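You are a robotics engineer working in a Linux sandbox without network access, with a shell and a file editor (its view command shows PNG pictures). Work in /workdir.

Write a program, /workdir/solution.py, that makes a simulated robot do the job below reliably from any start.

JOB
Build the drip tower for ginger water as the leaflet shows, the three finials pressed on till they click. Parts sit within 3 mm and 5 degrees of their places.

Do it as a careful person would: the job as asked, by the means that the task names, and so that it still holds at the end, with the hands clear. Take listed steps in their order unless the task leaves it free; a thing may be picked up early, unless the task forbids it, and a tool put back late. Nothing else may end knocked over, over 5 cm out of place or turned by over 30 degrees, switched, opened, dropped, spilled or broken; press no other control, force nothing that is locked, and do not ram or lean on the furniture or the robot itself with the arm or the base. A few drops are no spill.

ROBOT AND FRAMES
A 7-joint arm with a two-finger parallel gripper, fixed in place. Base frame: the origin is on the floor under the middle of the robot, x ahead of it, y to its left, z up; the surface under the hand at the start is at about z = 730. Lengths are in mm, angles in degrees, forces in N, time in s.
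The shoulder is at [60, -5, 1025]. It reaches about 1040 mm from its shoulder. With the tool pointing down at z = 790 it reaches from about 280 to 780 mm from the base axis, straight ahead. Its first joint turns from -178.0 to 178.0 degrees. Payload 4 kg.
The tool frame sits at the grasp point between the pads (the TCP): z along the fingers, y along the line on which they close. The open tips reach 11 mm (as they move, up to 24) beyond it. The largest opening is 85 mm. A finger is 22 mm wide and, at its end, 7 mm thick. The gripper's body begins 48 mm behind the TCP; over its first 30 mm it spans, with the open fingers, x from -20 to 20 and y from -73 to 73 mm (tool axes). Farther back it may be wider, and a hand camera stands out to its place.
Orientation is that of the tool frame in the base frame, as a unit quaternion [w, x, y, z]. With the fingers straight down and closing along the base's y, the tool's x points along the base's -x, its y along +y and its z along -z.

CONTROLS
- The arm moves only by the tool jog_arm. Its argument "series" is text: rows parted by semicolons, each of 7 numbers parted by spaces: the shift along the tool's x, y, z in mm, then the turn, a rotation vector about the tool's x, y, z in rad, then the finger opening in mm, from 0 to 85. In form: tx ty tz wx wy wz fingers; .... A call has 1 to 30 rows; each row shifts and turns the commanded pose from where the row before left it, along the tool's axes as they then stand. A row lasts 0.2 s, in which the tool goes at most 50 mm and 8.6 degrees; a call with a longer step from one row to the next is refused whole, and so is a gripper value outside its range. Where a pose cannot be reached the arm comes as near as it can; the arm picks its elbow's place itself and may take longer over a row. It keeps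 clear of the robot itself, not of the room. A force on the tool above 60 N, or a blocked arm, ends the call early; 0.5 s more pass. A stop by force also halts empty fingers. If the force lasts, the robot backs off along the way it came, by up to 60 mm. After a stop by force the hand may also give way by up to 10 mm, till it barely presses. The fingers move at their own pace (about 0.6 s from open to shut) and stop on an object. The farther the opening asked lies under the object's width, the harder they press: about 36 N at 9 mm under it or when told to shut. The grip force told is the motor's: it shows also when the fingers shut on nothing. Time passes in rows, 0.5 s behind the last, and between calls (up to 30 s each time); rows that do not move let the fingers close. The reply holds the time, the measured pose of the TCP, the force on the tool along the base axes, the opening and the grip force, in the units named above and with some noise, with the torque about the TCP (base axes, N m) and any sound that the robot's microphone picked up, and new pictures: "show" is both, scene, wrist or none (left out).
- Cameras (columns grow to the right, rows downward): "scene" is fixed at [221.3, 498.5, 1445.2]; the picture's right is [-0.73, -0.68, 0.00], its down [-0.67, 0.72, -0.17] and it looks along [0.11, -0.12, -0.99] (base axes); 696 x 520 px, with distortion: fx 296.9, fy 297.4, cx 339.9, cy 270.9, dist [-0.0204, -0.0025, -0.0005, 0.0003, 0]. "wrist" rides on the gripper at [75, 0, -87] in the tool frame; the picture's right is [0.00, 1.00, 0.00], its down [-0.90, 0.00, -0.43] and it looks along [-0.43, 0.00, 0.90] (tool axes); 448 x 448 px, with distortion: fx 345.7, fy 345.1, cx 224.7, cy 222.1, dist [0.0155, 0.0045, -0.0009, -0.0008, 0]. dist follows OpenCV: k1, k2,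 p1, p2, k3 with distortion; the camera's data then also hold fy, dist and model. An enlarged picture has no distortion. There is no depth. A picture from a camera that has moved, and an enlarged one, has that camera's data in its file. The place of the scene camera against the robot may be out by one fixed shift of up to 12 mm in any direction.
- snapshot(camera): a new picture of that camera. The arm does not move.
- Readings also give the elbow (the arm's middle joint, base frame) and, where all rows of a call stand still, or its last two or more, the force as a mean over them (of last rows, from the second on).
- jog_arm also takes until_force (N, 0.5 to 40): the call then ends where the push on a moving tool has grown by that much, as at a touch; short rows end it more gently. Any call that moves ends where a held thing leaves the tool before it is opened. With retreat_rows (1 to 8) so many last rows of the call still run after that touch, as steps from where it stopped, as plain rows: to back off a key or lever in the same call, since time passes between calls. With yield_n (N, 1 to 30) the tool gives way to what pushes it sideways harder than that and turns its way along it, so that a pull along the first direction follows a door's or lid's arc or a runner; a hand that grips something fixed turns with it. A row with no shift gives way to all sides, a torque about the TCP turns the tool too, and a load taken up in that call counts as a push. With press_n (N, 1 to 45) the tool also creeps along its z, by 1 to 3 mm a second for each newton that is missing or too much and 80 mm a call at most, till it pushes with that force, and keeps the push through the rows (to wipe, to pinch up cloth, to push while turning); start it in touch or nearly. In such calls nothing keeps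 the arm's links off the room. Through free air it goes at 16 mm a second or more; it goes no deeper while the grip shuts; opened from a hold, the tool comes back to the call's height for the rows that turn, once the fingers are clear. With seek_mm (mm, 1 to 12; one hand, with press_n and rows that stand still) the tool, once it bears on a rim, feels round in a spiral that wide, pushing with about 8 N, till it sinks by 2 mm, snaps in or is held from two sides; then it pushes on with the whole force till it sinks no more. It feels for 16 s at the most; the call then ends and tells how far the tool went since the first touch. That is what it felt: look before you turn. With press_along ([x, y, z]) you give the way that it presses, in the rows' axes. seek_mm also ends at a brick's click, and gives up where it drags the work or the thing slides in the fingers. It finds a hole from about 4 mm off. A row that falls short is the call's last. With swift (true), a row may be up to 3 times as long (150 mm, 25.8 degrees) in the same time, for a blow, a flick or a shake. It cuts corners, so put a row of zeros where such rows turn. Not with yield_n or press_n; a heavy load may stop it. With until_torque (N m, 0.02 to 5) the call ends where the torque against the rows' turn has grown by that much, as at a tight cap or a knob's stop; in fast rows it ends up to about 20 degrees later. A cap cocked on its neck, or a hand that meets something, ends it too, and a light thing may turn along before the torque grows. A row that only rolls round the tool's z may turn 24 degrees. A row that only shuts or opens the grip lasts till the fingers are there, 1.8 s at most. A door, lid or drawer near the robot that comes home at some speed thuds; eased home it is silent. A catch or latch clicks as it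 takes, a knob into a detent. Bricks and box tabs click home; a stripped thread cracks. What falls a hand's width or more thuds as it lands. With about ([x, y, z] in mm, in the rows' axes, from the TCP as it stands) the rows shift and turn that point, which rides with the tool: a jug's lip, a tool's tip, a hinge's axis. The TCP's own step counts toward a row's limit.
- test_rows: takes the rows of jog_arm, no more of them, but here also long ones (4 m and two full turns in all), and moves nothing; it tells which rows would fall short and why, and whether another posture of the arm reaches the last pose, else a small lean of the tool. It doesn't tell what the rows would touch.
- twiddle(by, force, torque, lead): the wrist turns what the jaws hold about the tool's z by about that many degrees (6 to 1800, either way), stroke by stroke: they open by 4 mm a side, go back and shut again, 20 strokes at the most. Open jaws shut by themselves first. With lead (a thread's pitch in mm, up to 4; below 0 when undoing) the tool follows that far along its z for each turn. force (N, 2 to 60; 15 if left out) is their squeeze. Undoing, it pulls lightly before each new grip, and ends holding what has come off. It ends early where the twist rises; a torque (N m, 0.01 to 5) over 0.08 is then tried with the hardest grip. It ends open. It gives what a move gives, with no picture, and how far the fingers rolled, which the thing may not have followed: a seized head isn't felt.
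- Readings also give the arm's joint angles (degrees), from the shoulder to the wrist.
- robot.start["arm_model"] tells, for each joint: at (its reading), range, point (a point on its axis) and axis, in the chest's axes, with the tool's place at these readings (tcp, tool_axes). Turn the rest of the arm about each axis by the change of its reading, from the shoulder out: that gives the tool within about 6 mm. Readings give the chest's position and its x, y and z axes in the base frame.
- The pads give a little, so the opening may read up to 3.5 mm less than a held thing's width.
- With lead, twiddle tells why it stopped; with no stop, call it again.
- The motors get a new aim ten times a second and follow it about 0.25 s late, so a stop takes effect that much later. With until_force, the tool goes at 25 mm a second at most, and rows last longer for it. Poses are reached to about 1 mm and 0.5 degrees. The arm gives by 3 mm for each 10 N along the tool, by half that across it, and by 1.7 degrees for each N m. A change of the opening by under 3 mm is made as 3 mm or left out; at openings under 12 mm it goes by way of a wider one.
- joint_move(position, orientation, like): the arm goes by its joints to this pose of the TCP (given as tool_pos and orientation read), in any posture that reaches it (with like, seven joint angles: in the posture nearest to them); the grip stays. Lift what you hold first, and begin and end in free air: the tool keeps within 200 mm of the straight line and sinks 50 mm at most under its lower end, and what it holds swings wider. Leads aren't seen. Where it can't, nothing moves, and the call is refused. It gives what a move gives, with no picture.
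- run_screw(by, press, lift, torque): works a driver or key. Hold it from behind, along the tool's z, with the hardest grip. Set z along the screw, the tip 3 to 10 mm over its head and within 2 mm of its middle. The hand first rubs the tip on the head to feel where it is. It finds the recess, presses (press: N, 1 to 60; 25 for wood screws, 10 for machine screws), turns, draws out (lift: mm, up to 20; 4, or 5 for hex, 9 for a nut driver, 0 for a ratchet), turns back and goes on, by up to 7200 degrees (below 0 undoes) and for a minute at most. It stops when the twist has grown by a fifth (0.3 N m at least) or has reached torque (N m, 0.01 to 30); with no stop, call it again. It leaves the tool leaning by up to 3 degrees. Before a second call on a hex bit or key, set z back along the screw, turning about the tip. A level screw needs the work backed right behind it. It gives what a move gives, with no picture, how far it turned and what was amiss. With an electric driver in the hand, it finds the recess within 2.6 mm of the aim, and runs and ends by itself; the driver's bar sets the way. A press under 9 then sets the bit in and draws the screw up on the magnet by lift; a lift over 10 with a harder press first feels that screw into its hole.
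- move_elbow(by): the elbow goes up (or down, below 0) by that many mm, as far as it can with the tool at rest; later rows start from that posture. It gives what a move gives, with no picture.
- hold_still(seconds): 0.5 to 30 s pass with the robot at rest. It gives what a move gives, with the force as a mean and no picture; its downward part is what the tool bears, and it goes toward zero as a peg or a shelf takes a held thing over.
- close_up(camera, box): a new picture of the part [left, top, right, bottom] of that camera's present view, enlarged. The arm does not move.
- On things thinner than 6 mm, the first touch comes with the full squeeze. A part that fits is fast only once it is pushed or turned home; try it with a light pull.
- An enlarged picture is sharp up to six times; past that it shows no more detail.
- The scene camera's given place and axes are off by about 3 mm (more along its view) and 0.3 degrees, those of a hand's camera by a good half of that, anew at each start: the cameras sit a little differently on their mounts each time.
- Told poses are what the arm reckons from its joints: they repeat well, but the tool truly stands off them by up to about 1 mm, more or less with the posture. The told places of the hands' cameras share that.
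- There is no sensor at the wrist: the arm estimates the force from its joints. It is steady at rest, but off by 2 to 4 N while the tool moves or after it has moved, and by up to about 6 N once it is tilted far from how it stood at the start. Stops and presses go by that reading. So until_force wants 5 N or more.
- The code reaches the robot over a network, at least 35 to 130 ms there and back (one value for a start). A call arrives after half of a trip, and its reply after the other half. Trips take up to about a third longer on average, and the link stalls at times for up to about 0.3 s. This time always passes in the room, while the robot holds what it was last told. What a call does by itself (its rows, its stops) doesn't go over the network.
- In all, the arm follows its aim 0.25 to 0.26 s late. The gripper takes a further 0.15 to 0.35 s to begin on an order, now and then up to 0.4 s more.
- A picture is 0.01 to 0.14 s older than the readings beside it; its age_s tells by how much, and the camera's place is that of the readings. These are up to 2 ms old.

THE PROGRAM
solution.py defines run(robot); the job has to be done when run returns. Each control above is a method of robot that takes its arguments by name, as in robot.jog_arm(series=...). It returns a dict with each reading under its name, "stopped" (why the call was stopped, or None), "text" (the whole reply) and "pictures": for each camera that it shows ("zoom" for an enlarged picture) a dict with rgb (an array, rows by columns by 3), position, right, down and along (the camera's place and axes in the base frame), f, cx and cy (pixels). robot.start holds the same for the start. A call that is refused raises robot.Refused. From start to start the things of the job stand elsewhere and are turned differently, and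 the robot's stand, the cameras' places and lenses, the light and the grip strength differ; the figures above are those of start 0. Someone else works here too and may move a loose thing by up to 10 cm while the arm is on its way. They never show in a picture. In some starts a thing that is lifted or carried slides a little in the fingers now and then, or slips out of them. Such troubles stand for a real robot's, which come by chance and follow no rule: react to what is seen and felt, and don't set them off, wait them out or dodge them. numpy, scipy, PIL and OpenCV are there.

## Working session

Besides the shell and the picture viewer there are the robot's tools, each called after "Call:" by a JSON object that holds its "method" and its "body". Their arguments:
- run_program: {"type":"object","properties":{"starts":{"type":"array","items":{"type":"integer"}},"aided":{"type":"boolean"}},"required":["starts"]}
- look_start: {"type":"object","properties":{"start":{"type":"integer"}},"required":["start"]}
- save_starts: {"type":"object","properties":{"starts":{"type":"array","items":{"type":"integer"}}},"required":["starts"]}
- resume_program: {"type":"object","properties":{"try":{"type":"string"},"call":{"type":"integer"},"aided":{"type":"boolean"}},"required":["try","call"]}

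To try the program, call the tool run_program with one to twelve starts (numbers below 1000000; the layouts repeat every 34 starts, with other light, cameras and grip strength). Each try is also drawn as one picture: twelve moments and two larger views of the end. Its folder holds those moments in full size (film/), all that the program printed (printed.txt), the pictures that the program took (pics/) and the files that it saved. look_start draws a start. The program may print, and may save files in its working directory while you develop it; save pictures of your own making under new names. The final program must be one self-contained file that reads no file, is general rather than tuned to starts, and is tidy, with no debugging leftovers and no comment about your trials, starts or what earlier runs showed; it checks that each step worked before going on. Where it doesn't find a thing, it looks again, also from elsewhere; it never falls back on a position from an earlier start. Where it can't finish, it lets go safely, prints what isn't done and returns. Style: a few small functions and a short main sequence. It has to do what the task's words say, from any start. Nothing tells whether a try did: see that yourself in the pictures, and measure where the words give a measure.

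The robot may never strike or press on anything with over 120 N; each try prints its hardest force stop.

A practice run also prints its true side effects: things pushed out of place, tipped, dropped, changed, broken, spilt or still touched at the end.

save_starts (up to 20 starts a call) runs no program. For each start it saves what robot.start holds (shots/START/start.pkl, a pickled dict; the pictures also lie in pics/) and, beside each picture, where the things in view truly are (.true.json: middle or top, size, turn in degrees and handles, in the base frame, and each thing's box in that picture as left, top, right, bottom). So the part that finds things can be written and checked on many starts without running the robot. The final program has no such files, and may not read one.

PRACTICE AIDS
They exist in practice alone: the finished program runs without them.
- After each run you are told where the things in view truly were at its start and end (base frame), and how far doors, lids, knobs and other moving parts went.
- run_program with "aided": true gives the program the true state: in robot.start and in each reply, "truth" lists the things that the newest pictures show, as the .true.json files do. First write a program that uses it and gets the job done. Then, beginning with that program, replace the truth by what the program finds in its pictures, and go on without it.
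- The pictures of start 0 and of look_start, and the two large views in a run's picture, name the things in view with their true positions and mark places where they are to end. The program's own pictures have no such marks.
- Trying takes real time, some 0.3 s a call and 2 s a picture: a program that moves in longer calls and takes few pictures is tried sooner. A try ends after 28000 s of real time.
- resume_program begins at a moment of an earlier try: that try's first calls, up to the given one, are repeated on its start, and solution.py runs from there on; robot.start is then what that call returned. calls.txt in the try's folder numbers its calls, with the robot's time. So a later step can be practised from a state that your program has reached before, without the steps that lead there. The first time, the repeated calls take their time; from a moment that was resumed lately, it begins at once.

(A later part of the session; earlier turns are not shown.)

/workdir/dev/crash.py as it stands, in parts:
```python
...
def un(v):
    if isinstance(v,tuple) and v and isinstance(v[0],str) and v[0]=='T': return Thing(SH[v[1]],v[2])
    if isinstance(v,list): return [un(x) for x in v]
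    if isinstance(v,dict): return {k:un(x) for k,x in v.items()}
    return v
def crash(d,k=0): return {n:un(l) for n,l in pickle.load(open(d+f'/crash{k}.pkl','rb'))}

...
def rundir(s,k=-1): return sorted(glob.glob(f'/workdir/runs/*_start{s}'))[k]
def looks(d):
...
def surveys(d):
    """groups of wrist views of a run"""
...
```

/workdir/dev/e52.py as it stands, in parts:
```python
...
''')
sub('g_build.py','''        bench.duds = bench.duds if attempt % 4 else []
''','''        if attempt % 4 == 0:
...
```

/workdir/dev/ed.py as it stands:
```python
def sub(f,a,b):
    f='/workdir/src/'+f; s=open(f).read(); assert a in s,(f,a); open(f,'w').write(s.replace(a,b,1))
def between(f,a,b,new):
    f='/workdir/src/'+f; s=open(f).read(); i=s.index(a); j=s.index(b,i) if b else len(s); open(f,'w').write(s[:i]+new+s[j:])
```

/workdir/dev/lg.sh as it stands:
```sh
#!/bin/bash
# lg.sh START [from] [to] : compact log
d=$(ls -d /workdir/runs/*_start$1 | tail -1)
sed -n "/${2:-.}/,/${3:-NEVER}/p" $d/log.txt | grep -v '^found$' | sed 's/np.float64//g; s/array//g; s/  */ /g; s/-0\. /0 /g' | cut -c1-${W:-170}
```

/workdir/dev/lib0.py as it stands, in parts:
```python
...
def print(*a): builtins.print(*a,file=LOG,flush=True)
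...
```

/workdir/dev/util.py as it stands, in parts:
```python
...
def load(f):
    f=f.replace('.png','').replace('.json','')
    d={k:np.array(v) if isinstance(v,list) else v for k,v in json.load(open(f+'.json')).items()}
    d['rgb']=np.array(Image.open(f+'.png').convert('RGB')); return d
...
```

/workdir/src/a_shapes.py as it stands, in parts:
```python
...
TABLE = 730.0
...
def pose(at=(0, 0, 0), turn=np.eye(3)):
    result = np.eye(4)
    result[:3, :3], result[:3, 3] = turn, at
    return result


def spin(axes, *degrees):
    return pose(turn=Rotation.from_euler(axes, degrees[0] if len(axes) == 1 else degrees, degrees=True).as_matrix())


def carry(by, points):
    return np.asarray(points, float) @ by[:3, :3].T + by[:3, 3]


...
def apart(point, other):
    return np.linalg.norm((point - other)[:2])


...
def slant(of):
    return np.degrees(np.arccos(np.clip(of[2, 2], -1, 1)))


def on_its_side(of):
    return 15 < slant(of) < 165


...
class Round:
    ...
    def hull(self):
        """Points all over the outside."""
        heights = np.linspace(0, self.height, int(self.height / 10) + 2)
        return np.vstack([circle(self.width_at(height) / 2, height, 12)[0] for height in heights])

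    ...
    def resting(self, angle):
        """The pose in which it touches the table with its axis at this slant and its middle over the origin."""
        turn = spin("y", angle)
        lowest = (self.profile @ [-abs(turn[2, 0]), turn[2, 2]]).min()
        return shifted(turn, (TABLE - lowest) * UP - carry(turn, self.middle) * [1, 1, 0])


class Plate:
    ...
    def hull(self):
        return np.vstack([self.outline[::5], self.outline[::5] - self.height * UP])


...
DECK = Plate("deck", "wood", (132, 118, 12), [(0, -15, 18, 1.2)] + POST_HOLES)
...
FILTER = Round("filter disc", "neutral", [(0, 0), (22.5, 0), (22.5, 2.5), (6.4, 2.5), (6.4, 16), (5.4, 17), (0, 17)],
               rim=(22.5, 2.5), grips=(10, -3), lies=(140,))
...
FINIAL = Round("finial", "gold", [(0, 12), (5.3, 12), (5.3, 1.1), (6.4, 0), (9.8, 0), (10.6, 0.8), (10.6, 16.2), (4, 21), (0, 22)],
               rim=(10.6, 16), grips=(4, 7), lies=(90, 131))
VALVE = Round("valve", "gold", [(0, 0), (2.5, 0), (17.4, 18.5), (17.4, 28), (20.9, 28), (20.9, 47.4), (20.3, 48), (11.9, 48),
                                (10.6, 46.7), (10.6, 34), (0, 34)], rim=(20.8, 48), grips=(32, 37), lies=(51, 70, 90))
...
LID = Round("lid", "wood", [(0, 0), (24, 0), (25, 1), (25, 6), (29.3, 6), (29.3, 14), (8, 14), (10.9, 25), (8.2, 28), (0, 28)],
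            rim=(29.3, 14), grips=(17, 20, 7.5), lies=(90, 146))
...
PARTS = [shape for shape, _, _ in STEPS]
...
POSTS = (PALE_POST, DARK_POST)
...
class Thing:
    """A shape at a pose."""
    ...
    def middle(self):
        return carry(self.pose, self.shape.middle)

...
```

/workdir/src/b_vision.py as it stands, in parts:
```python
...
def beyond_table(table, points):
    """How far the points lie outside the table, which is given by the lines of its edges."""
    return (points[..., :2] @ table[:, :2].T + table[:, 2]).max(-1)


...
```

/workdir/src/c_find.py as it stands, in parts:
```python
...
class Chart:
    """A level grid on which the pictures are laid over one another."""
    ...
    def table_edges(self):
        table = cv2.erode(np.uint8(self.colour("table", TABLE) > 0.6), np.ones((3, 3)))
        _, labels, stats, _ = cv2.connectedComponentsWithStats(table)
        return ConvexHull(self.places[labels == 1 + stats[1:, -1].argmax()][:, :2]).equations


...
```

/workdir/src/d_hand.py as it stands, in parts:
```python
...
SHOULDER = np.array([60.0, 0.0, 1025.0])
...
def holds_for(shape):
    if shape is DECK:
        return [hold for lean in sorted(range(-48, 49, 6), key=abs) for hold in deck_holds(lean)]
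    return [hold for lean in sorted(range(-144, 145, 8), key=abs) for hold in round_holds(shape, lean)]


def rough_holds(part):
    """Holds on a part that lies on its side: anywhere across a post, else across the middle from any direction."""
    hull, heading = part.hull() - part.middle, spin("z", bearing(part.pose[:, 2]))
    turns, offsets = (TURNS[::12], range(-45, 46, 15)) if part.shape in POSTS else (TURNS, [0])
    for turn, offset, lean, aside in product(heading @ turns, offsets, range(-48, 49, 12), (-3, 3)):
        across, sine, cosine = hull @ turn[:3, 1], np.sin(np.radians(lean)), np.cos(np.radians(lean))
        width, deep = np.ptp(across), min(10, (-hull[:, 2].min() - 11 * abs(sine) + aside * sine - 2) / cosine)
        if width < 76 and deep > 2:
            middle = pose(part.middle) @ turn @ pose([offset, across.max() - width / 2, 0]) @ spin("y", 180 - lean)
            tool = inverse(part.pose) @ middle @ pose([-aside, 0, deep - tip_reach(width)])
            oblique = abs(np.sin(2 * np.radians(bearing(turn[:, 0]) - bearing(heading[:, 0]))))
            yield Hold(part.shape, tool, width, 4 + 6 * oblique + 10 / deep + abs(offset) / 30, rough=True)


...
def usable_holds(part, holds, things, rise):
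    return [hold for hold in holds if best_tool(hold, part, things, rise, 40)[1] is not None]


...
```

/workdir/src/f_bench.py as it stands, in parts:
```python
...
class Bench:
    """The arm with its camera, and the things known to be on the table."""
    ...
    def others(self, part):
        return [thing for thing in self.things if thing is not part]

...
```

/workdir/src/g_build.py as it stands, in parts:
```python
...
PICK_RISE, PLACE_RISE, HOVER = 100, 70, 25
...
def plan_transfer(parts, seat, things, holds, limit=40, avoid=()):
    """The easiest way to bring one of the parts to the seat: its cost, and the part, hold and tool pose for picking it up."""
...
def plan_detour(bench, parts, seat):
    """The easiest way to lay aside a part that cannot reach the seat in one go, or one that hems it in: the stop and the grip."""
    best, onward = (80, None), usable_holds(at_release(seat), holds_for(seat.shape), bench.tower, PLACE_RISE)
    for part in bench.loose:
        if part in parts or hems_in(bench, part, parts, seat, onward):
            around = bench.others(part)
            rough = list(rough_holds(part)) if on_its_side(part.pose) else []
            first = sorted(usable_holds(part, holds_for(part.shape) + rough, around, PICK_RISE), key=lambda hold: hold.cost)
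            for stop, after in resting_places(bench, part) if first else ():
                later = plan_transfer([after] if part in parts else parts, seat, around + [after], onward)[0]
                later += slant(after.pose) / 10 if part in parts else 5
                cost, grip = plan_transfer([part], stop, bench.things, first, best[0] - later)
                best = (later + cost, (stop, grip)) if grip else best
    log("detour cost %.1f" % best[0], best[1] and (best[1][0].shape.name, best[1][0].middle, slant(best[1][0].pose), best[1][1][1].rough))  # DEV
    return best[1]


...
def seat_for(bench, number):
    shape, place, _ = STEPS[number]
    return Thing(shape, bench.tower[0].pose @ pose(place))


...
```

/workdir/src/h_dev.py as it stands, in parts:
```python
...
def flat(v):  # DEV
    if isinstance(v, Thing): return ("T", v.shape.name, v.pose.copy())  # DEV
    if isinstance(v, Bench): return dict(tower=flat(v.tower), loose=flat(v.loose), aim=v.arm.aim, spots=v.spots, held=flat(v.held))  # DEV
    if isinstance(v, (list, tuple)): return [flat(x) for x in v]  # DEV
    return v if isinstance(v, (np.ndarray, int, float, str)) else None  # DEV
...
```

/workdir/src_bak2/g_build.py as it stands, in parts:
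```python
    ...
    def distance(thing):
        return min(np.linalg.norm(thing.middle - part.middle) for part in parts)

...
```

View /workdir/runs/037_start244/film.png

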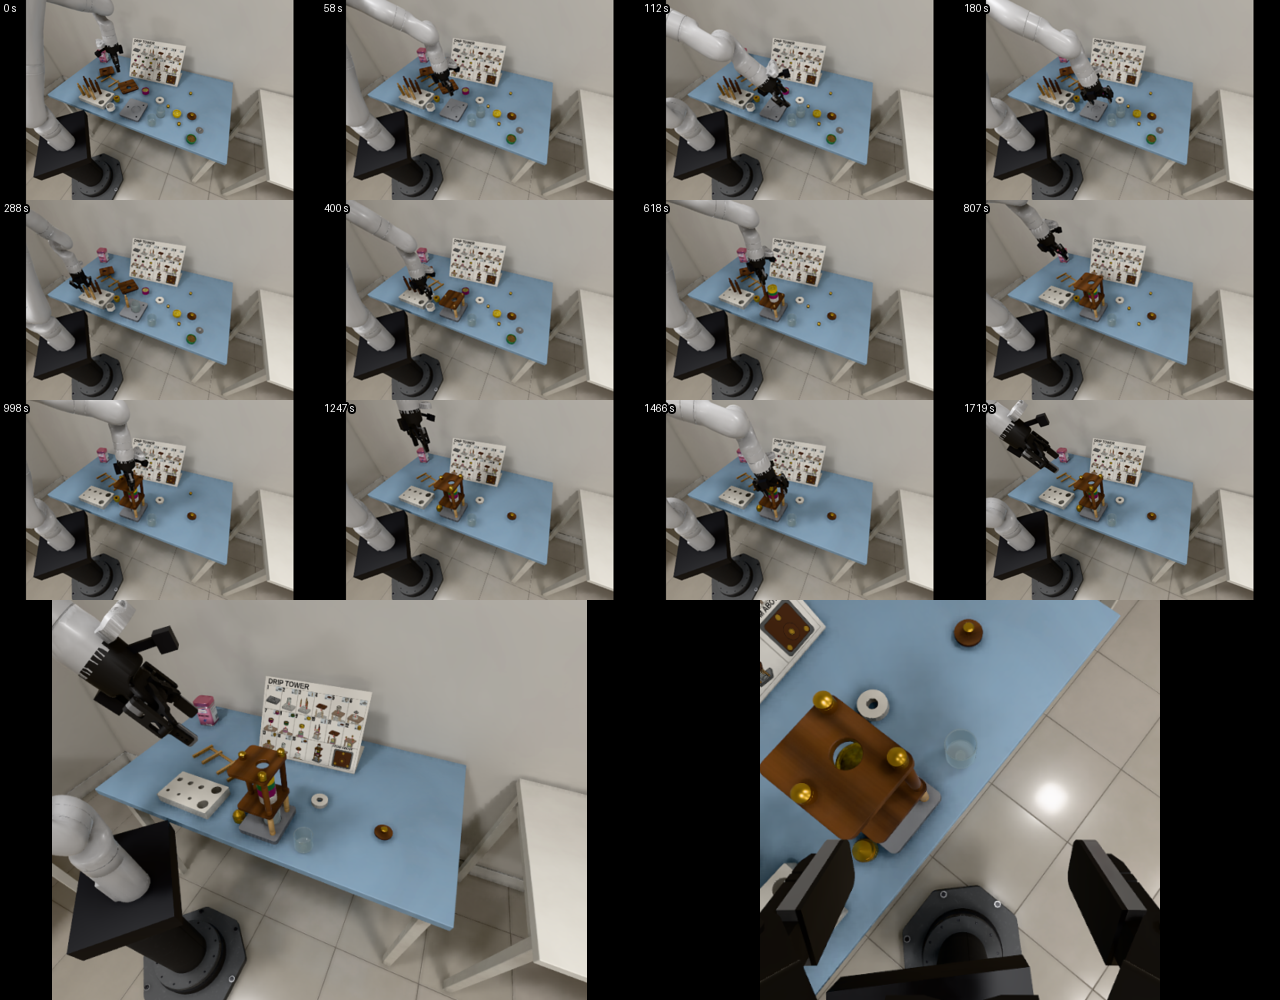

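```bash
cd /workdir/dev && cat t33.py; cat > t51.py <<'EOF'
from crash import *
c=crash(rundir(244),2); print(c.keys())
b=c['fetch']['bench']; seat=c['fetch']['seat']
things=b['tower']+b['loose']; part=[t for t in b['loose'] if t.shape is VALVE][0]
around=[t for t in things if t is not part]
print(part.middle, [(s,round(r)) for s,r in b['spots']])
H=usable_holds(part,holds_for(VALVE),around,PICK_RISE); print('usable',len(H),[(round(180-slant(h.tool)),round(h.cost,1)) for h in H])
R=list(rough_holds(part)); H=usable_holds(part,R,around,PICK_RISE); print('rough',len(R),len(H),sorted([(round(h.cost,1),round(slant(h.tool))) for h in H])[:10])
EOF
python3 t51.py
```

```text
from crash import *
import types
# offline detour plans from crash dumps: START K
for a in sys.argv[1:]:
    s,k=a.split(':'); C=crash(rundir(s),int(k)); B=C['carry_out']['bench']; n=C['carry_out']['number']
    b=Bench.__new__(Bench); b.tower,b.loose,b.spots,b.bumps=B['tower'],B['loose'],B['spots'],[]
    seat=seat_for(b,n)
    for rnd in range(4):
        parts=[t for t in b.loose if t.shape is seat.shape]; t0=time.time()
        c,g=plan_transfer(parts,seat,b.things,holds_for(seat.shape),(14,25,40,40)[rnd])
        if g: print(a,'direct %.1f'%c,'tilt %.0f lean %.0f'%(180-slant(g[2]),180-slant(g[1].tool))); break
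        d=plan_detour(b,parts,seat)
        if not d: print(a,'none',[(p.middle,slant(p.pose)) for p in parts],time.time()-t0); continue
        stop,(part,hold,tool)=d
        print(a,part.shape.name,part.middle,'t%.0f'%slant(part.pose),'->',stop.middle,'t%.0f'%slant(stop.pose),'rough',hold.rough,'w',hold.width,'cost %.1f'%hold.cost,'tilt %.0f'%(180-slant(tool)),'%.0fs'%(time.time()-t0),flush=True)
        b.loose.remove(part); b.loose.append(stop)
dict_keys(['carry_out', 'install', 'fetch'])
[390.8 138.4 754. ] [(array([130., 526.,   0.]), 141), (array([666., -50.,   0.]), 123), (array([662., -78.,   0.]), 120), (array([254., 678.,   0.]), 122), (array([562., 318.,   0.]), 102), (array([594., 290.,   0.]), 102)]
usable 0 []
rough 432 144 [(np.float64(5.0), 24), (np.float64(5.0), 24), (np.float64(5.0), 24), (np.float64(5.0), 24), (np.float64(5.0), 24), (np.float64(5.0), 24), (np.float64(5.0), 24), (np.float64(5.0), 24), (np.float64(5.0), 36), (np.float64(5.0), 36)]
```

```bash
cd /workdir/dev && cat > e53.py <<'EOF'
from ed import *
sub('g_build.py','rough = list(rough_holds(part)) if on_its_side(part.pose) else []','rough = list(rough_holds(part)) if slant(part.pose) > 15 else []')
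sub('d_hand.py','Holds on a part that lies on its side: anywhere','Holds on a part that has fallen over: anywhere')
EOF
python3 e53.py; python3 t33.py 244:2
cat > mc_make.py <<'EOF'
from crash import *
rng=np.random.default_rng(1); scenes=[]
for d in sorted(glob.glob('/workdir/runs/03[347]_start*')):
    L=looks(d); table=Chart(surveys(d)[0](),1400,4.0).table_edges(); seen=set()
    for l in L:
        n=len(l['tower'])-1
        if l['tag']=='sight' and n not in seen and l['extra'].shape is PARTS[n] and slant(l['extra'].pose)<15:
            seen.add(n); scenes.append((d[-12:],n,flat(l['tower']),flat(l['loose']),l['spots'],flat(l['extra']),table))
pickle.dump(scenes,open('scenes.pkl','wb')); print(len(scenes))
EOF
python3 mc_make.py
cat > mc.py <<'EOF'
from crash import *
import data
data.log=lambda *a:None
S=pickle.load(open('scenes.pkl','rb'))
def case(seed):
    rng=np.random.default_rng(seed)
    while True:
        d,n,tower,loose,spots,extra,table=S[rng.integers(len(S))]; shape=PARTS[n]
        if shape is DECK or (n<14 and rng.random()<0.5): continue
        b=Bench.__new__(Bench); b.tower,b.loose,b.spots,b.bumps,b.table=un(tower),un(loose),spots,[],table; e=un(extra)
        b.loose=[t for t in b.loose if not(t.shape is shape and apart(t.middle,e.middle)<12)]
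        opts=[(a,0.7/len(shape.lies)) for a in shape.lies]+([] if shape in POSTS else [(0,.15)])+([] if shape in (*POSTS,FINIAL,LID,FILTER) else [(180,.15)])
        p=np.array([o[1] for o in opts]); ang=opts[rng.choice(len(opts),p=p/p.sum())][0]
        way=carry(spin('z',rng.uniform(0,360)),[1,0,0]); far=abs(rng.normal(0,110)); turn=spin('z',rng.uniform(0,360)); best=None
        for r in np.arange(0,far+2,2):
            t=Thing(shape,pose(e.middle*[1,1,0]+way*r)@turn@shape.resting(ang))
            free=min(o.distance(t.hull()).min() for o in b.things if apart(o.middle,t.middle)<400)>0.3
            if free: best=t
            elif best is not None: break
        if best is None or beyond_table(table,best.middle)>-8: continue
        b.loose.append(best); return d,n,b,best
def solve(b,n):
    seat=seat_for(b,n); steps=[]
    for limit in (14,25,40,40,18,29,44,44):
        parts=[t for t in b.loose if t.shape is seat.shape]
        c,g=plan_transfer(parts,seat,b.things,holds_for(seat.shape),limit)
        if g: return True,steps+['direct %.0f'%c]
        d=plan_detour(b,parts,seat)
        if not d:
            steps.append('none')
            if limit>=40: return False,steps
            continue
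        stop,(part,hold,tool)=d
        after=Thing(stop.shape,pose([*stop.middle[:2],TABLE])) if abs(slant(stop.pose)-45)<1 and stop.shape in (LID,FILTER) else stop
        steps.append('%s>t%.0f%s'%('' if part.shape is seat.shape else part.shape.name,slant(stop.pose),'r' if hold.rough else ''))
        b.loose.remove(part); b.loose.append(after)
    return False,steps
if __name__=='__main__':
    for seed in (eval(sys.argv[1])):
        d,n,b,part=case(seed); t0=time.time()
        near=min(b.others(part),key=lambda o:o.distance(part.hull()).min())
        b.loose=[t for t in b.loose if t is part or t.shape is not part.shape or n in (1,2,10,11,14,15) and False or t.shape is not part.shape] if False else b.loose
        # the other parts of the same kind count as used up
        keep=[t for t in b.loose if t.shape is part.shape and t is not part]
        b.loose=[t for t in b.loose if t not in keep]
        ok,steps=solve(b,n)
        print(seed,'OK ' if ok else 'BAD',d,n,part.shape.name,part.middle.round(),'t%.0f'%slant(part.pose),'r%.0f'%apart(part.middle,SHOULDER),'near %s %.0f'%(near.shape.name,near.distance(part.hull()).min()),steps,'%.0fs'%(time.time()-t0),flush=True)
EOF
export OMP_NUM_THREADS=1; (nohup python3 mc.py "range(0,300,2)" > m0.txt 2>&1 &); (nohup python3 mc.py "range(1,300,2)" > m1.txt 2>&1 &); sleep 400; cat m0.txt m1.txt | wc -l; grep -h -v "OK " m0.txt m1.txt
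```

```text
244:2 valve [390.8 138.4 754. ] t180 -> [130.  526.  750.9] t90 rough True w 42 cost 5.0 tilt 36 76s
244:2 direct 9.6 tilt 42 lean 48
340
28
```

```bash
cd /workdir/dev && for s in 85 102 174; do echo "=== $s"; W=210 ./lg.sh $s | grep -B7 -A22 "slipped" | head -60; done
```

```text
=== 85
plan cost 3.9
pick deck [276.3 598.4 743.8] tilt 14 lean 12 [ 39.8 -18.3 23.8]
 sight 0.71 [-0.2 -0.1 -0.2] t6.0
 sight 0.70 [0.2 0.5 0.3] t5.7
 sight 0.66 [-0.1 -0.7 -0.1] t5.7
 width 51.1 52 [-0.6 -1.1 1.2]
 move False [281.4 556.3 834.4] stopped in row 4: the held thing left the tool; the commanded pose is now the measured one [-1.2, -0.5, 2.9] 0.0 375.0
TROUBLE the deck slipped out of the fingers 375.0 [281.4 556.3 834.4]
found deck 0.76 [261. 594. 737.]|
 identify tank [488.2 21. 767. ] tank 0.56 [488. 21. 767.] t0|
plan cost 3.9
pick deck [261.1 594.5 742.8] tilt 12 lean 18 [ 4.3 28.7 22.8]
 sight 0.76 [0. 0. 0.1] t5.7
 sight 0.76 [-0.1 0.1 0.3] t5.7
 sight 0.76 [0. 0.1 0.3] t6.3
 width 59.2 61 [0.1 0.2 1.1]
 hold #0 0.75 0.75 0.75 0.61 0.62 [ 0.1 -0.6 -0.1] [-0.2 -0.1 -0.2] foot [ 0.1 -0.6 -0.1] w 59.2
 hold #0 0.70 0.70 0.69 0.70 0.70 [ 0.2 0.3 -0.3] [ 0. 0 0.1] foot [ 0.2 0.3 -0.3] w 59.2
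 lag [-0.2 0.4 -0.2]
 in [ 0.3 -0.3 1.1] [-2.4, -0.1, 1.9] 
 placed 0.71 [ 0.4 -0.5 -0.2] t0.1 c0.98
== funnel 506.0
plan cost 1.3
pick funnel [133.2 448.3 758. ] tilt 16 lean 16 [ 0.3 0. 55.6]
 sight 0.74 [ 0.2 -0.2 0. ] t0.0
 sight 0.71 [-0.1 0.3 0. ] t0.0
 sight 0.70 [ 0.1 -0.3 0. ] t0.0
 width 53.9 54 [ 0. -0.7 0.3]
 hold #0 0.69 0.69 [ 0. 0.5 -0.2] [0 -0.3 0 ] foot [-0.1 0.5 -0.2] w 53.9
 hold #0 0.70 0.70 [0.4 0.4 0.2] [0.1 0.2 0. ] foot [0.5 0.4 0.2] w 53.9
=== 102
plan cost 2.0
pick deck [377.3 619.2 748.5] tilt 1 lean 0 [ 0. 29.1 20.5]
 sight 0.66 [ 1. -0.9 0.5] t0.6
 sight 0.68 [0.4 0.1 0.8] t0.4
 sight 0.74 [0 -0.2 0.2] t0.2
 width 59.2 60 [-1.3 0.5 0.7]
 move False [352.9 604.9 789.3] stopped in row 1: the held thing left the tool; the commanded pose is now the measured one [0.0, 0.5, -2.5] 16.8 409.9
TROUBLE the deck slipped out of the fingers 409.9 [352.9 604.9 789.3]
found deck 0.72 [377. 620. 742.]|
found finial 0.55 [677. 174. 730.]|
 identify finial [676.5 174.2 741. ] finial 0.78 [675. 173. 741.] t0| finial 0.54 [674. 173. 741.] t180| finial 0.32 [681. 175. 742.] t133| finial 0.31 [673. 174. 740.] t89|
 identify cumin basket [691.3 -31.5 743. ] cumin basket 0.72 [690. -32. 743.] t0| tank 0.31 [693. -30. 767.] t0| lid 0.03 [691. -31. 744.] t0| funnel 0.02 [680. -32. 758.] t0|
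 identify tank [790.7 103.7 767. ] tank 0.55 [790. 103. 767.] t0| lid 0.03 [792. 103. 744.] t0| funnel 0.02 [791. 104. 758.] t0|
 identify lid [728.9 233.6 744. ] lid 0.64 [728. 232. 744.] t0| funnel 0.02 [717. 239. 758.] t0|
 identify funnel [214.5 354.3 758. ] funnel 0.61 [219. 355. 753.] t51| funnel 0.23 [210. 351. 758.] t180| funnel 0.21 [207. 359. 752.] t48| funnel 0.17 [211. 347. 758.] t0|
plan cost 2.9
pick deck [376.9 619.7 748.4] tilt 1 lean 0 [0 29.1 20.5]
 sight 0.64 [-0.1 -0.6 0.7] t0.4
 sight 0.67 [-0.5 0.7 0.7] t0.7
 sight 0.67 [ 0. -0.1 0.2] t0.7
 width 59.2 60 [-0.1 -0.8 -0.8]
 hold #0 0.66 0.66 0.66 0.66 0.66 [0.3 0.6 0.2] [-1.1 0.2 -0.7] foot [0.3 0.7 0.2] w 59.2
 hold #2 0.62 0.67 0.67 0.61 0.61 [-0.8 0.2 -0.4] [ 0.1 -0.1 0 ] foot [-0.8 0.2 -0.4] w 59.2
 lag [0.3 0.1 0.3]
 in [0.2 0.2 3.2] [1.5, 0.0, 1.2] 
 placed 0.61 [0.6 0.4 1.1] t0.4 c0.66
== funnel 632.0
plan cost 2.7
pick funnel [219.1 354.7 752.9] tilt 27 lean 24 [ 0.7 0. 56.2]
 sight 0.74 [-0.7 0.8 -0.1] t50.4
=== 174
pick finial [676.9 198.7 741. ] tilt 0 lean 0 [0 0. 30.8]
 sight 0.86 [-0.2 0.2 0 ] t0.0
 sight 0.90 [-0.2 -0.3 0 ] t0.0
 sight 0.88 [ 0. 0.1 0 ] t0.0
 width 20.7 22 [ 0.6 -0.4 1.5]
 HEARD thud 867.6
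 move False [676.4 198.5 862.1] stopped in row 5: the held thing left the tool; the commanded pose is now the measured one [2.1, -1.8, 0.4] 0.0 867.6
TROUBLE the finial slipped out of the fingers 867.6 [676.4 198.5 862.1]
 identify finial [486.8 275.2 741. ] finial 0.60 [488. 274. 741.] t89| finial 0.41 [483. 276. 741.] t88| finial 0.36 [487. 274. 741.] t0| finial 0.32 [485. 275. 741.] t129|
plan cost 0.8
pick finial [705.5 -55.1 741. ] tilt 0 lean 0 [0 0. 30.8]
 sight 0.82 [-0.4 0.4 0 ] t0.0
 sight 0.89 [ 0.4 0.1 0 ] t0.0
 sight 0.90 [-0.1 0.7 0. ] t0.0
 width 20.7 22 [0.1 0.2 0.5]
 hold #2 0.92 0.92 0.91 0.90 [ 0.2 0 0.2] [0 0. 0.] foot [ 0.2 0 0.2] w 20.7
 hold #2 0.78 0.78 0.77 0.77 [-0.1 0.3 -0.1] [0 0 -0.] foot [-0.1 0.3 -0.1] w 20.7
 seat 0.58 [-0.3 -0.5 0 ] drift [ 0.2 -0.3 0 ]
 lag [ 0.3 0.2 -0.5]
 in [0.3 0.2 1.5] [-0.6, -1.8, -0.1] 
 placed 0.83 [-0.2 0. 0.5] t0.1 c0.98
 lag [ 0.1 -0.5 -0.7]
 in [1.4 0.3 2. ] [-0.2, -1.1, 0.5] 
 HEARD snap 1014.4
 pressed 0 [2.3 0.8 0.5] 16.5 [1.1, -0.2, 28.3] True
 placed 0.83 [-0.2 -0.1 0 ] t0.1 c0.98
== finial 1017.7
plan cost 1.5
pick finial [ 817.5 -163.4 741. ] tilt 16 lean 16 [ 1.3 0. 31.2]
 sight 0.78 [-1. 0 -0.] t0.0
```

```bash
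cd /workdir/dev && W=210 ./lg.sh 102 | grep -B7 -A14 "did not close"; W=210 ./lg.sh 174 | grep -A24 "detour"; sleep 500; cat m0.txt m1.txt | wc -l; grep -h -v "OK " m0.txt m1.txt
```

```text
== deck 957.0
plan cost 6.0
pick deck [222.2 763.4 744. ] tilt 20 lean 18 [-4.3 28.7 22.8]
 sight 0.70 [0 -1.6 -0.4] t6.4
 sight 0.72 [-0.2 -0.5 0.3] t6.2
 sight 0.72 [ 0. -0.3 0.8] t6.8
 width 56.5 61 [0.7 2.5 5.8]
TROUBLE the fingers did not close on the deck 977.0 [192.8 770.5 763.2]
found deck 0.76 [224. 758. 737.]|
found finial 0.53 [676. 174. 730.]|
 identify finial [676.5 174.1 741. ] finial 0.78 [675. 173. 741.] t0| finial 0.53 [674. 173. 741.] t180| finial 0.32 [681. 175. 742.] t133| finial 0.31 [673. 173. 740.] t88|
 identify tank [790.6 103.6 767. ] tank 0.55 [790. 103. 767.] t0|
plan cost 7.4
pick deck [223.6 758.7 743.3] tilt 19 lean 18 [-4.3 28.7 22.8]
 sight 0.69 [-0.4 -0.4 0.8] t7.0
 sight 0.69 [0.3 0.6 0.4] t6.9
 sight 0.76 [ 0.1 -0.1 0.3] t7.0
 width 58.8 61 [-0.8 1. 0.5]
 hold #3 0.34 0.38 0.23 0.78 0.78 [ 5. -1.1 4.4] [-2.1 4.9 5. ] foot [ 5.5 -0.7 4.2] w 56.5
 hold #0 0.65 0.65 0.65 0.65 0.65 [-0.1 0.3 -1.1] [-0.1 -0.2 0. ] foot [-0.1 0.3 -1.1] w 56.5
 lag [ 0.2 0.4 -0.3]
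 in [0.7 0.6 2.3] [0.8, -0.6, 2.5] 
detour cost 14.6 ('finial', ([262., 670., 741.]), (0.0), False)
pick finial [487.9 273.9 741. ] tilt 41 lean 48 [15.9 0. 26.3]
 sight 0.84 [ 0.1 -0.1 -0.2] t89.6
 sight 0.92 [-0.5 0.3 0.1] t90.1
 sight 0.90 [-0.6 -0.1 0.2] t90.3
 width 20.7 22 [ 0.1 -0.5 1.1]
 hold #2 0.93 0.93 0.93 0.93 [-0.1 0.1 -0.1] [0 0 -0.] foot [-0.1 0.1 -0.1] w 20.7
 hold #2 0.94 0.94 0.94 0.94 [-0.1 0.1 0 ] [0 0. -0.] foot [-0.1 0.1 0 ] w 20.7
 lag [ 0.6 0.4 -0.1]
 in [-0.1 1.4 -0.4] [0.7, -0.6, -1.4] 
plan cost 0.4
pick finial [262. 670. 741.] tilt 0 lean 0 [0 0. 30.8]
 sight 0.90 [-1.2 0.7 0 ] t0.0
 sight 0.91 [-0.1 -0.2 0 ] t0.0
 sight 0.91 [-0.1 -0.3 0 ] t0.0
 width 20.7 22 [ 0.4 -0.3 0.6]
 hold #2 0.94 0.94 0.93 0.93 [-0.1 0.3 -0.1] [0 0. -0.] foot [-0.1 0.3 -0.1] w 20.7
 hold #2 0.90 0.90 0.86 0.79 [ 0.6 -0.1 0.2] [0 0. -0.] foot [ 0.6 -0.1 0.2] w 20.7
 seat 0.45 [-0.3 0.4 0. ] drift [0.5 0.1 0. ]
 lag [ 0.3 -0.2 0.1]
 in [ 0.4 -0.1 1.2] [0.8, -1.3, -0.3] 
 placed 0.88 [-0.3 0.3 0.3] t0.0 c0.98
 lag [ 0.3 0.2 -0.6]
 in [0.9 0.4 2.1] [1.2, -1.7, 0.1] 
 HEARD snap 1197.4
--
detour cost 19.9 ('tank', ([114. , 498. , 759.4]), (90.84233317796752), False)
pick tank [733.2 11.9 757.7] tilt 3 lean 88 [ 7.3 0. 49.3]
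 sight 0.45 [-0.7 0.3 0 ] t89.6
 sight 0.45 [0.5 0.8 1. ] t89.6
 sight 0.50 [-0.2 -0.1 0.3] t88.8
 width 57.0 58 [-0.4 0.8 0.8]
 hold #2 0.41 0.41 0.40 0.40 [-0.3 0 -0.5] [0 0 -0.] foot [-0.3 0 -0.5] w 57.0
 hold #2 0.44 0.51 0.39 0.41 [0.1 0.2 0.2] [0. 0. 0.] foot [0.1 0.2 0.3] w 57.0
 lag [-0.2 -0.2 -0.8]
 in [-0.5 0.8 0.6] [1.9, -1.9, 1.1] 
 identify tank [114. 498. 759.4] tank 0.76 [111. 501. 758.] t90| tank 0.65 [ 99. 514. 758.] t90| tank 0.43 [100. 501. 759.] t84| tank 0.38 [109. 508. 758.] t92|
plan cost 9.0
pick tank [111.2 501.4 757.9] tilt 42 lean 48 [ 6.6 0. 63. ]
 sight 0.53 [ 0.3 -1.3 0.5] t88.8
 sight 0.63 [0.2 0.7 0.7] t89.0
 sight 0.53 [-0.2 0.2 0.2] t89.7
 width 57.0 58 [-0.1 0.3 1.1]
 hold #2 0.51 0.46 0.50 0.50 [ 0.1 0.1 -0.3] [0 -0.1 0 ] foot [ 0. 0.1 -0.4] w 57.0
 hold #2 0.73 0.73 0.73 0.73 [-0.6 0.2 -0.3] [0. 0. 0.] foot [-0.6 0.2 -0.3] w 57.0
 seat 0.28 [-0.2 0.6 0. ] drift [0.8 0.5 0. ]
 lag [0 0.2 0.4]
 in [-0.3 0.3 -0.6] [-1.1, -0.9, 2.5] 
 placed 0.91 [-0.5 -0.4 0.1] t0.4 c1.00
== lid 1368.6
plan cost 0.7
56
36 BAD 037_start209 15 finial [500. 243. 741.] t90 r503 near base 1 ['none', 'none', 'none'] 10s
```

```bash
cd /workdir/dev; sleep 570; cat m0.txt m1.txt | wc -l; grep -h -v "OK " m0.txt m1.txt
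```

```text
87
36 BAD 037_start209 15 finial [500. 243. 741.] t90 r503 near base 1 ['none', 'none', 'none'] 10s
61 BAD /034_start25 3 pale post [285. -42. 739.] t90 r229 near rack 11 ['none', 'none', 'none'] 10s
65 BAD /033_start14 19 lid [552. 400. 746.] t146 r634 near base 26 ['>t146', '>t146', '>t146', '>t146', '>t146', '>t146', '>t146', '>t146'] 362s
```

```bash
cd /workdir/dev; sleep 570; cat m0.txt m1.txt | wc -l; grep -h -v "OK " m0.txt m1.txt; grep -h "OK " m0.txt m1.txt | awk -F"[][]" '{n=split($4,a,","); if(n>=3) print}' | cut -c1-190
```

```text
124
36 BAD 037_start209 15 finial [500. 243. 741.] t90 r503 near base 1 ['none', 'none', 'none'] 10s
61 BAD /034_start25 3 pale post [285. -42. 739.] t90 r229 near rack 11 ['none', 'none', 'none'] 10s
65 BAD /033_start14 19 lid [552. 400. 746.] t146 r634 near base 26 ['>t146', '>t146', '>t146', '>t146', '>t146', '>t146', '>t146', '>t146'] 362s
34 OK  037_start139 5 funnel [615. 362. 751.] t51 r663 near lemon peel basket 2 ['lemon peel basket>t0', '>t51r', 'direct 3'] 13s
54 OK  /033_start15 15 finial [449. 216. 741.] t131 r444 near rack 12 ['>t131', '>t90', 'direct 15'] 197s
78 OK  037_start139 5 funnel [610. 354. 757.] t90 r654 near base 1 ['lemon peel basket>t0', '>t90r', 'direct 10'] 17s
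```

```bash
cd /workdir/dev; grep -h " lid \[" m0.txt m1.txt | cut -c1-150;  grep -h " filter disc \[" m0.txt m1.txt | cut -c1-150; pkill -f mc.py; cat > t52.py <<'EOF'
from mc import *
d,n,b,part=case(65); seat=seat_for(b,n)
print([(s[:2],round(r),round(apart(s,SHOULDER))) for s,r in b.spots])
b.loose.remove(part)
for spot,_ in b.spots[:4]:
  for yaw in range(0,360,90):
    p=Thing(LID,pose(spot)@spin('z',yaw)@LID.resting(146))
    H=usable_holds(p,holds_for(LID),b.things,PICK_RISE)
    print(spot[:2],yaw,sorted({round(slant(h.tool)) for h in H}))
for spot,_ in b.spots[:2]:
  for yaw in range(0,360,90):
    p=Thing(LID,pose(spot)@spin('z',yaw)@LID.resting(45))
    H=usable_holds(p,holds_for(LID),b.things,PICK_RISE)
    print('45',spot[:2],yaw,sorted({round(slant(h.tool)) for h in H}))
EOF
python3 t52.py
```

```text
14 OK  037_start102 19 lid [726. 134. 746.] t146 r679 near ring 114 ['>t45', 'direct 1'] 46s
22 OK  037_start139 19 lid [900.  98. 759.] t90 r846 near ring 172 ['direct 10'] 2s
50 OK  /034_start30 19 lid [816. 243. 759.] t90 r794 near leaflet 27 ['>t90r', 'direct 10'] 46s
60 OK  /033_start14 19 lid [891. 237. 759.] t90 r864 near leaflet 80 ['>t90r', 'direct 10'] 57s
82 OK  037_start102 19 lid [750. 338. 744.] t0 r768 near leaflet 64 ['direct 1'] 0s
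96 OK  037_start174 19 lid [692. 144. 746.] t146 r648 near ring 2 ['>t45r', 'direct 0'] 46s
65 BAD /033_start14 19 lid [552. 400. 746.] t146 r634 near base 26 ['>t146', '>t146', '>t146', '>t146', '>t146', '>t146', '>t146', '>t146'] 362s
81 OK  /033_start10 19 lid [ 560. -606.  759.] t90 r786 near leaflet 95 ['direct 10'] 2s
93 OK  037_start209 19 lid [744. 182. 744.] t0 r708 near ring 41 ['direct 1'] 0s
46 OK  /034_start30 6 filter disc [ 888. -169.  740.] t140 r845 near cumin basket 58 ['>t45', 'direct 2'] 39s
68 OK  /033_start14 6 filter disc [594.  59. 740.] t140 r537 near finial 60 ['>t45', 'direct 2'] 46s
72 OK  /033_start13 6 filter disc [ 487. -522.  740.] t140 r674 near finial 2 ['>t45r', 'direct 2'] 56s
110 OK  /034_start29 6 filter disc [492.   2. 740.] t140 r432 near finial 65 ['>t45', 'direct 2'] 44s
71 OK  /033_start21 6 filter disc [ 569. -134.  740.] t140 r526 near lid 64 ['>t45', 'direct 2'] 47s
[(array([ 14., 598.]), 105, 600), (array([126., 714.]), 105, 717), (array([178., 710.]), 102, 720), (array([622.,  98.]), 84, 570), (array([598., 106.]), 82, 548), (array([594., 418.]), 88, 678)]
[ 14. 598.] 0 [36, 44, 52, 60, 68, 76, 84, 92]
[ 14. 598.] 90 [36, 44, 52]
[ 14. 598.] 180 [36, 44, 52, 60, 68, 76, 84, 92]
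[ 14. 598.] 270 [36, 44, 52, 60, 68]
[126. 714.] 0 [36, 44, 52, 60, 68, 76, 84, 92]
[126. 714.] 90 []
[126. 714.] 180 [36, 44, 52, 60, 68, 76, 84, 92]
[126. 714.] 270 [36, 44, 52, 60, 68, 76]
[178. 710.] 0 [36, 44, 52, 60, 68, 76]
[178. 710.] 90 []
[178. 710.] 180 [36, 44, 52, 60, 68, 76, 84, 92]
[178. 710.] 270 [36, 44, 52, 60, 68, 76, 84]
[622.  98.] 0 [36, 44, 52, 60]
[622.  98.] 90 [36, 44, 52, 60, 68, 76]
[622.  98.] 180 [36, 44, 52, 60, 76]
[622.  98.] 270 [36, 44, 52, 60, 68, 76, 84, 92]
45 [ 14. 598.] 0 [68, 76, 84, 92, 100, 108, 116, 124, 132, 140, 148, 156, 164, 172, 180]
45 [ 14. 598.] 90 [100, 108, 116, 124, 132, 140, 148]
45 [ 14. 598.] 180 [68, 76, 84, 92, 100, 108, 116, 124, 132, 140, 148, 156, 164, 172, 180]
45 [ 14. 598.] 270 [116, 124, 132, 140, 148, 156]
45 [126. 714.] 0 [76, 84, 92, 100, 108, 116, 124, 132, 140, 148, 156]
45 [126. 714.] 90 [92, 100, 108, 116, 124, 132]
45 [126. 714.] 180 [84, 92, 100, 108, 116, 124, 132, 140, 148, 156, 164, 172]
45 [126. 714.] 270 [140, 148, 156, 164]
```

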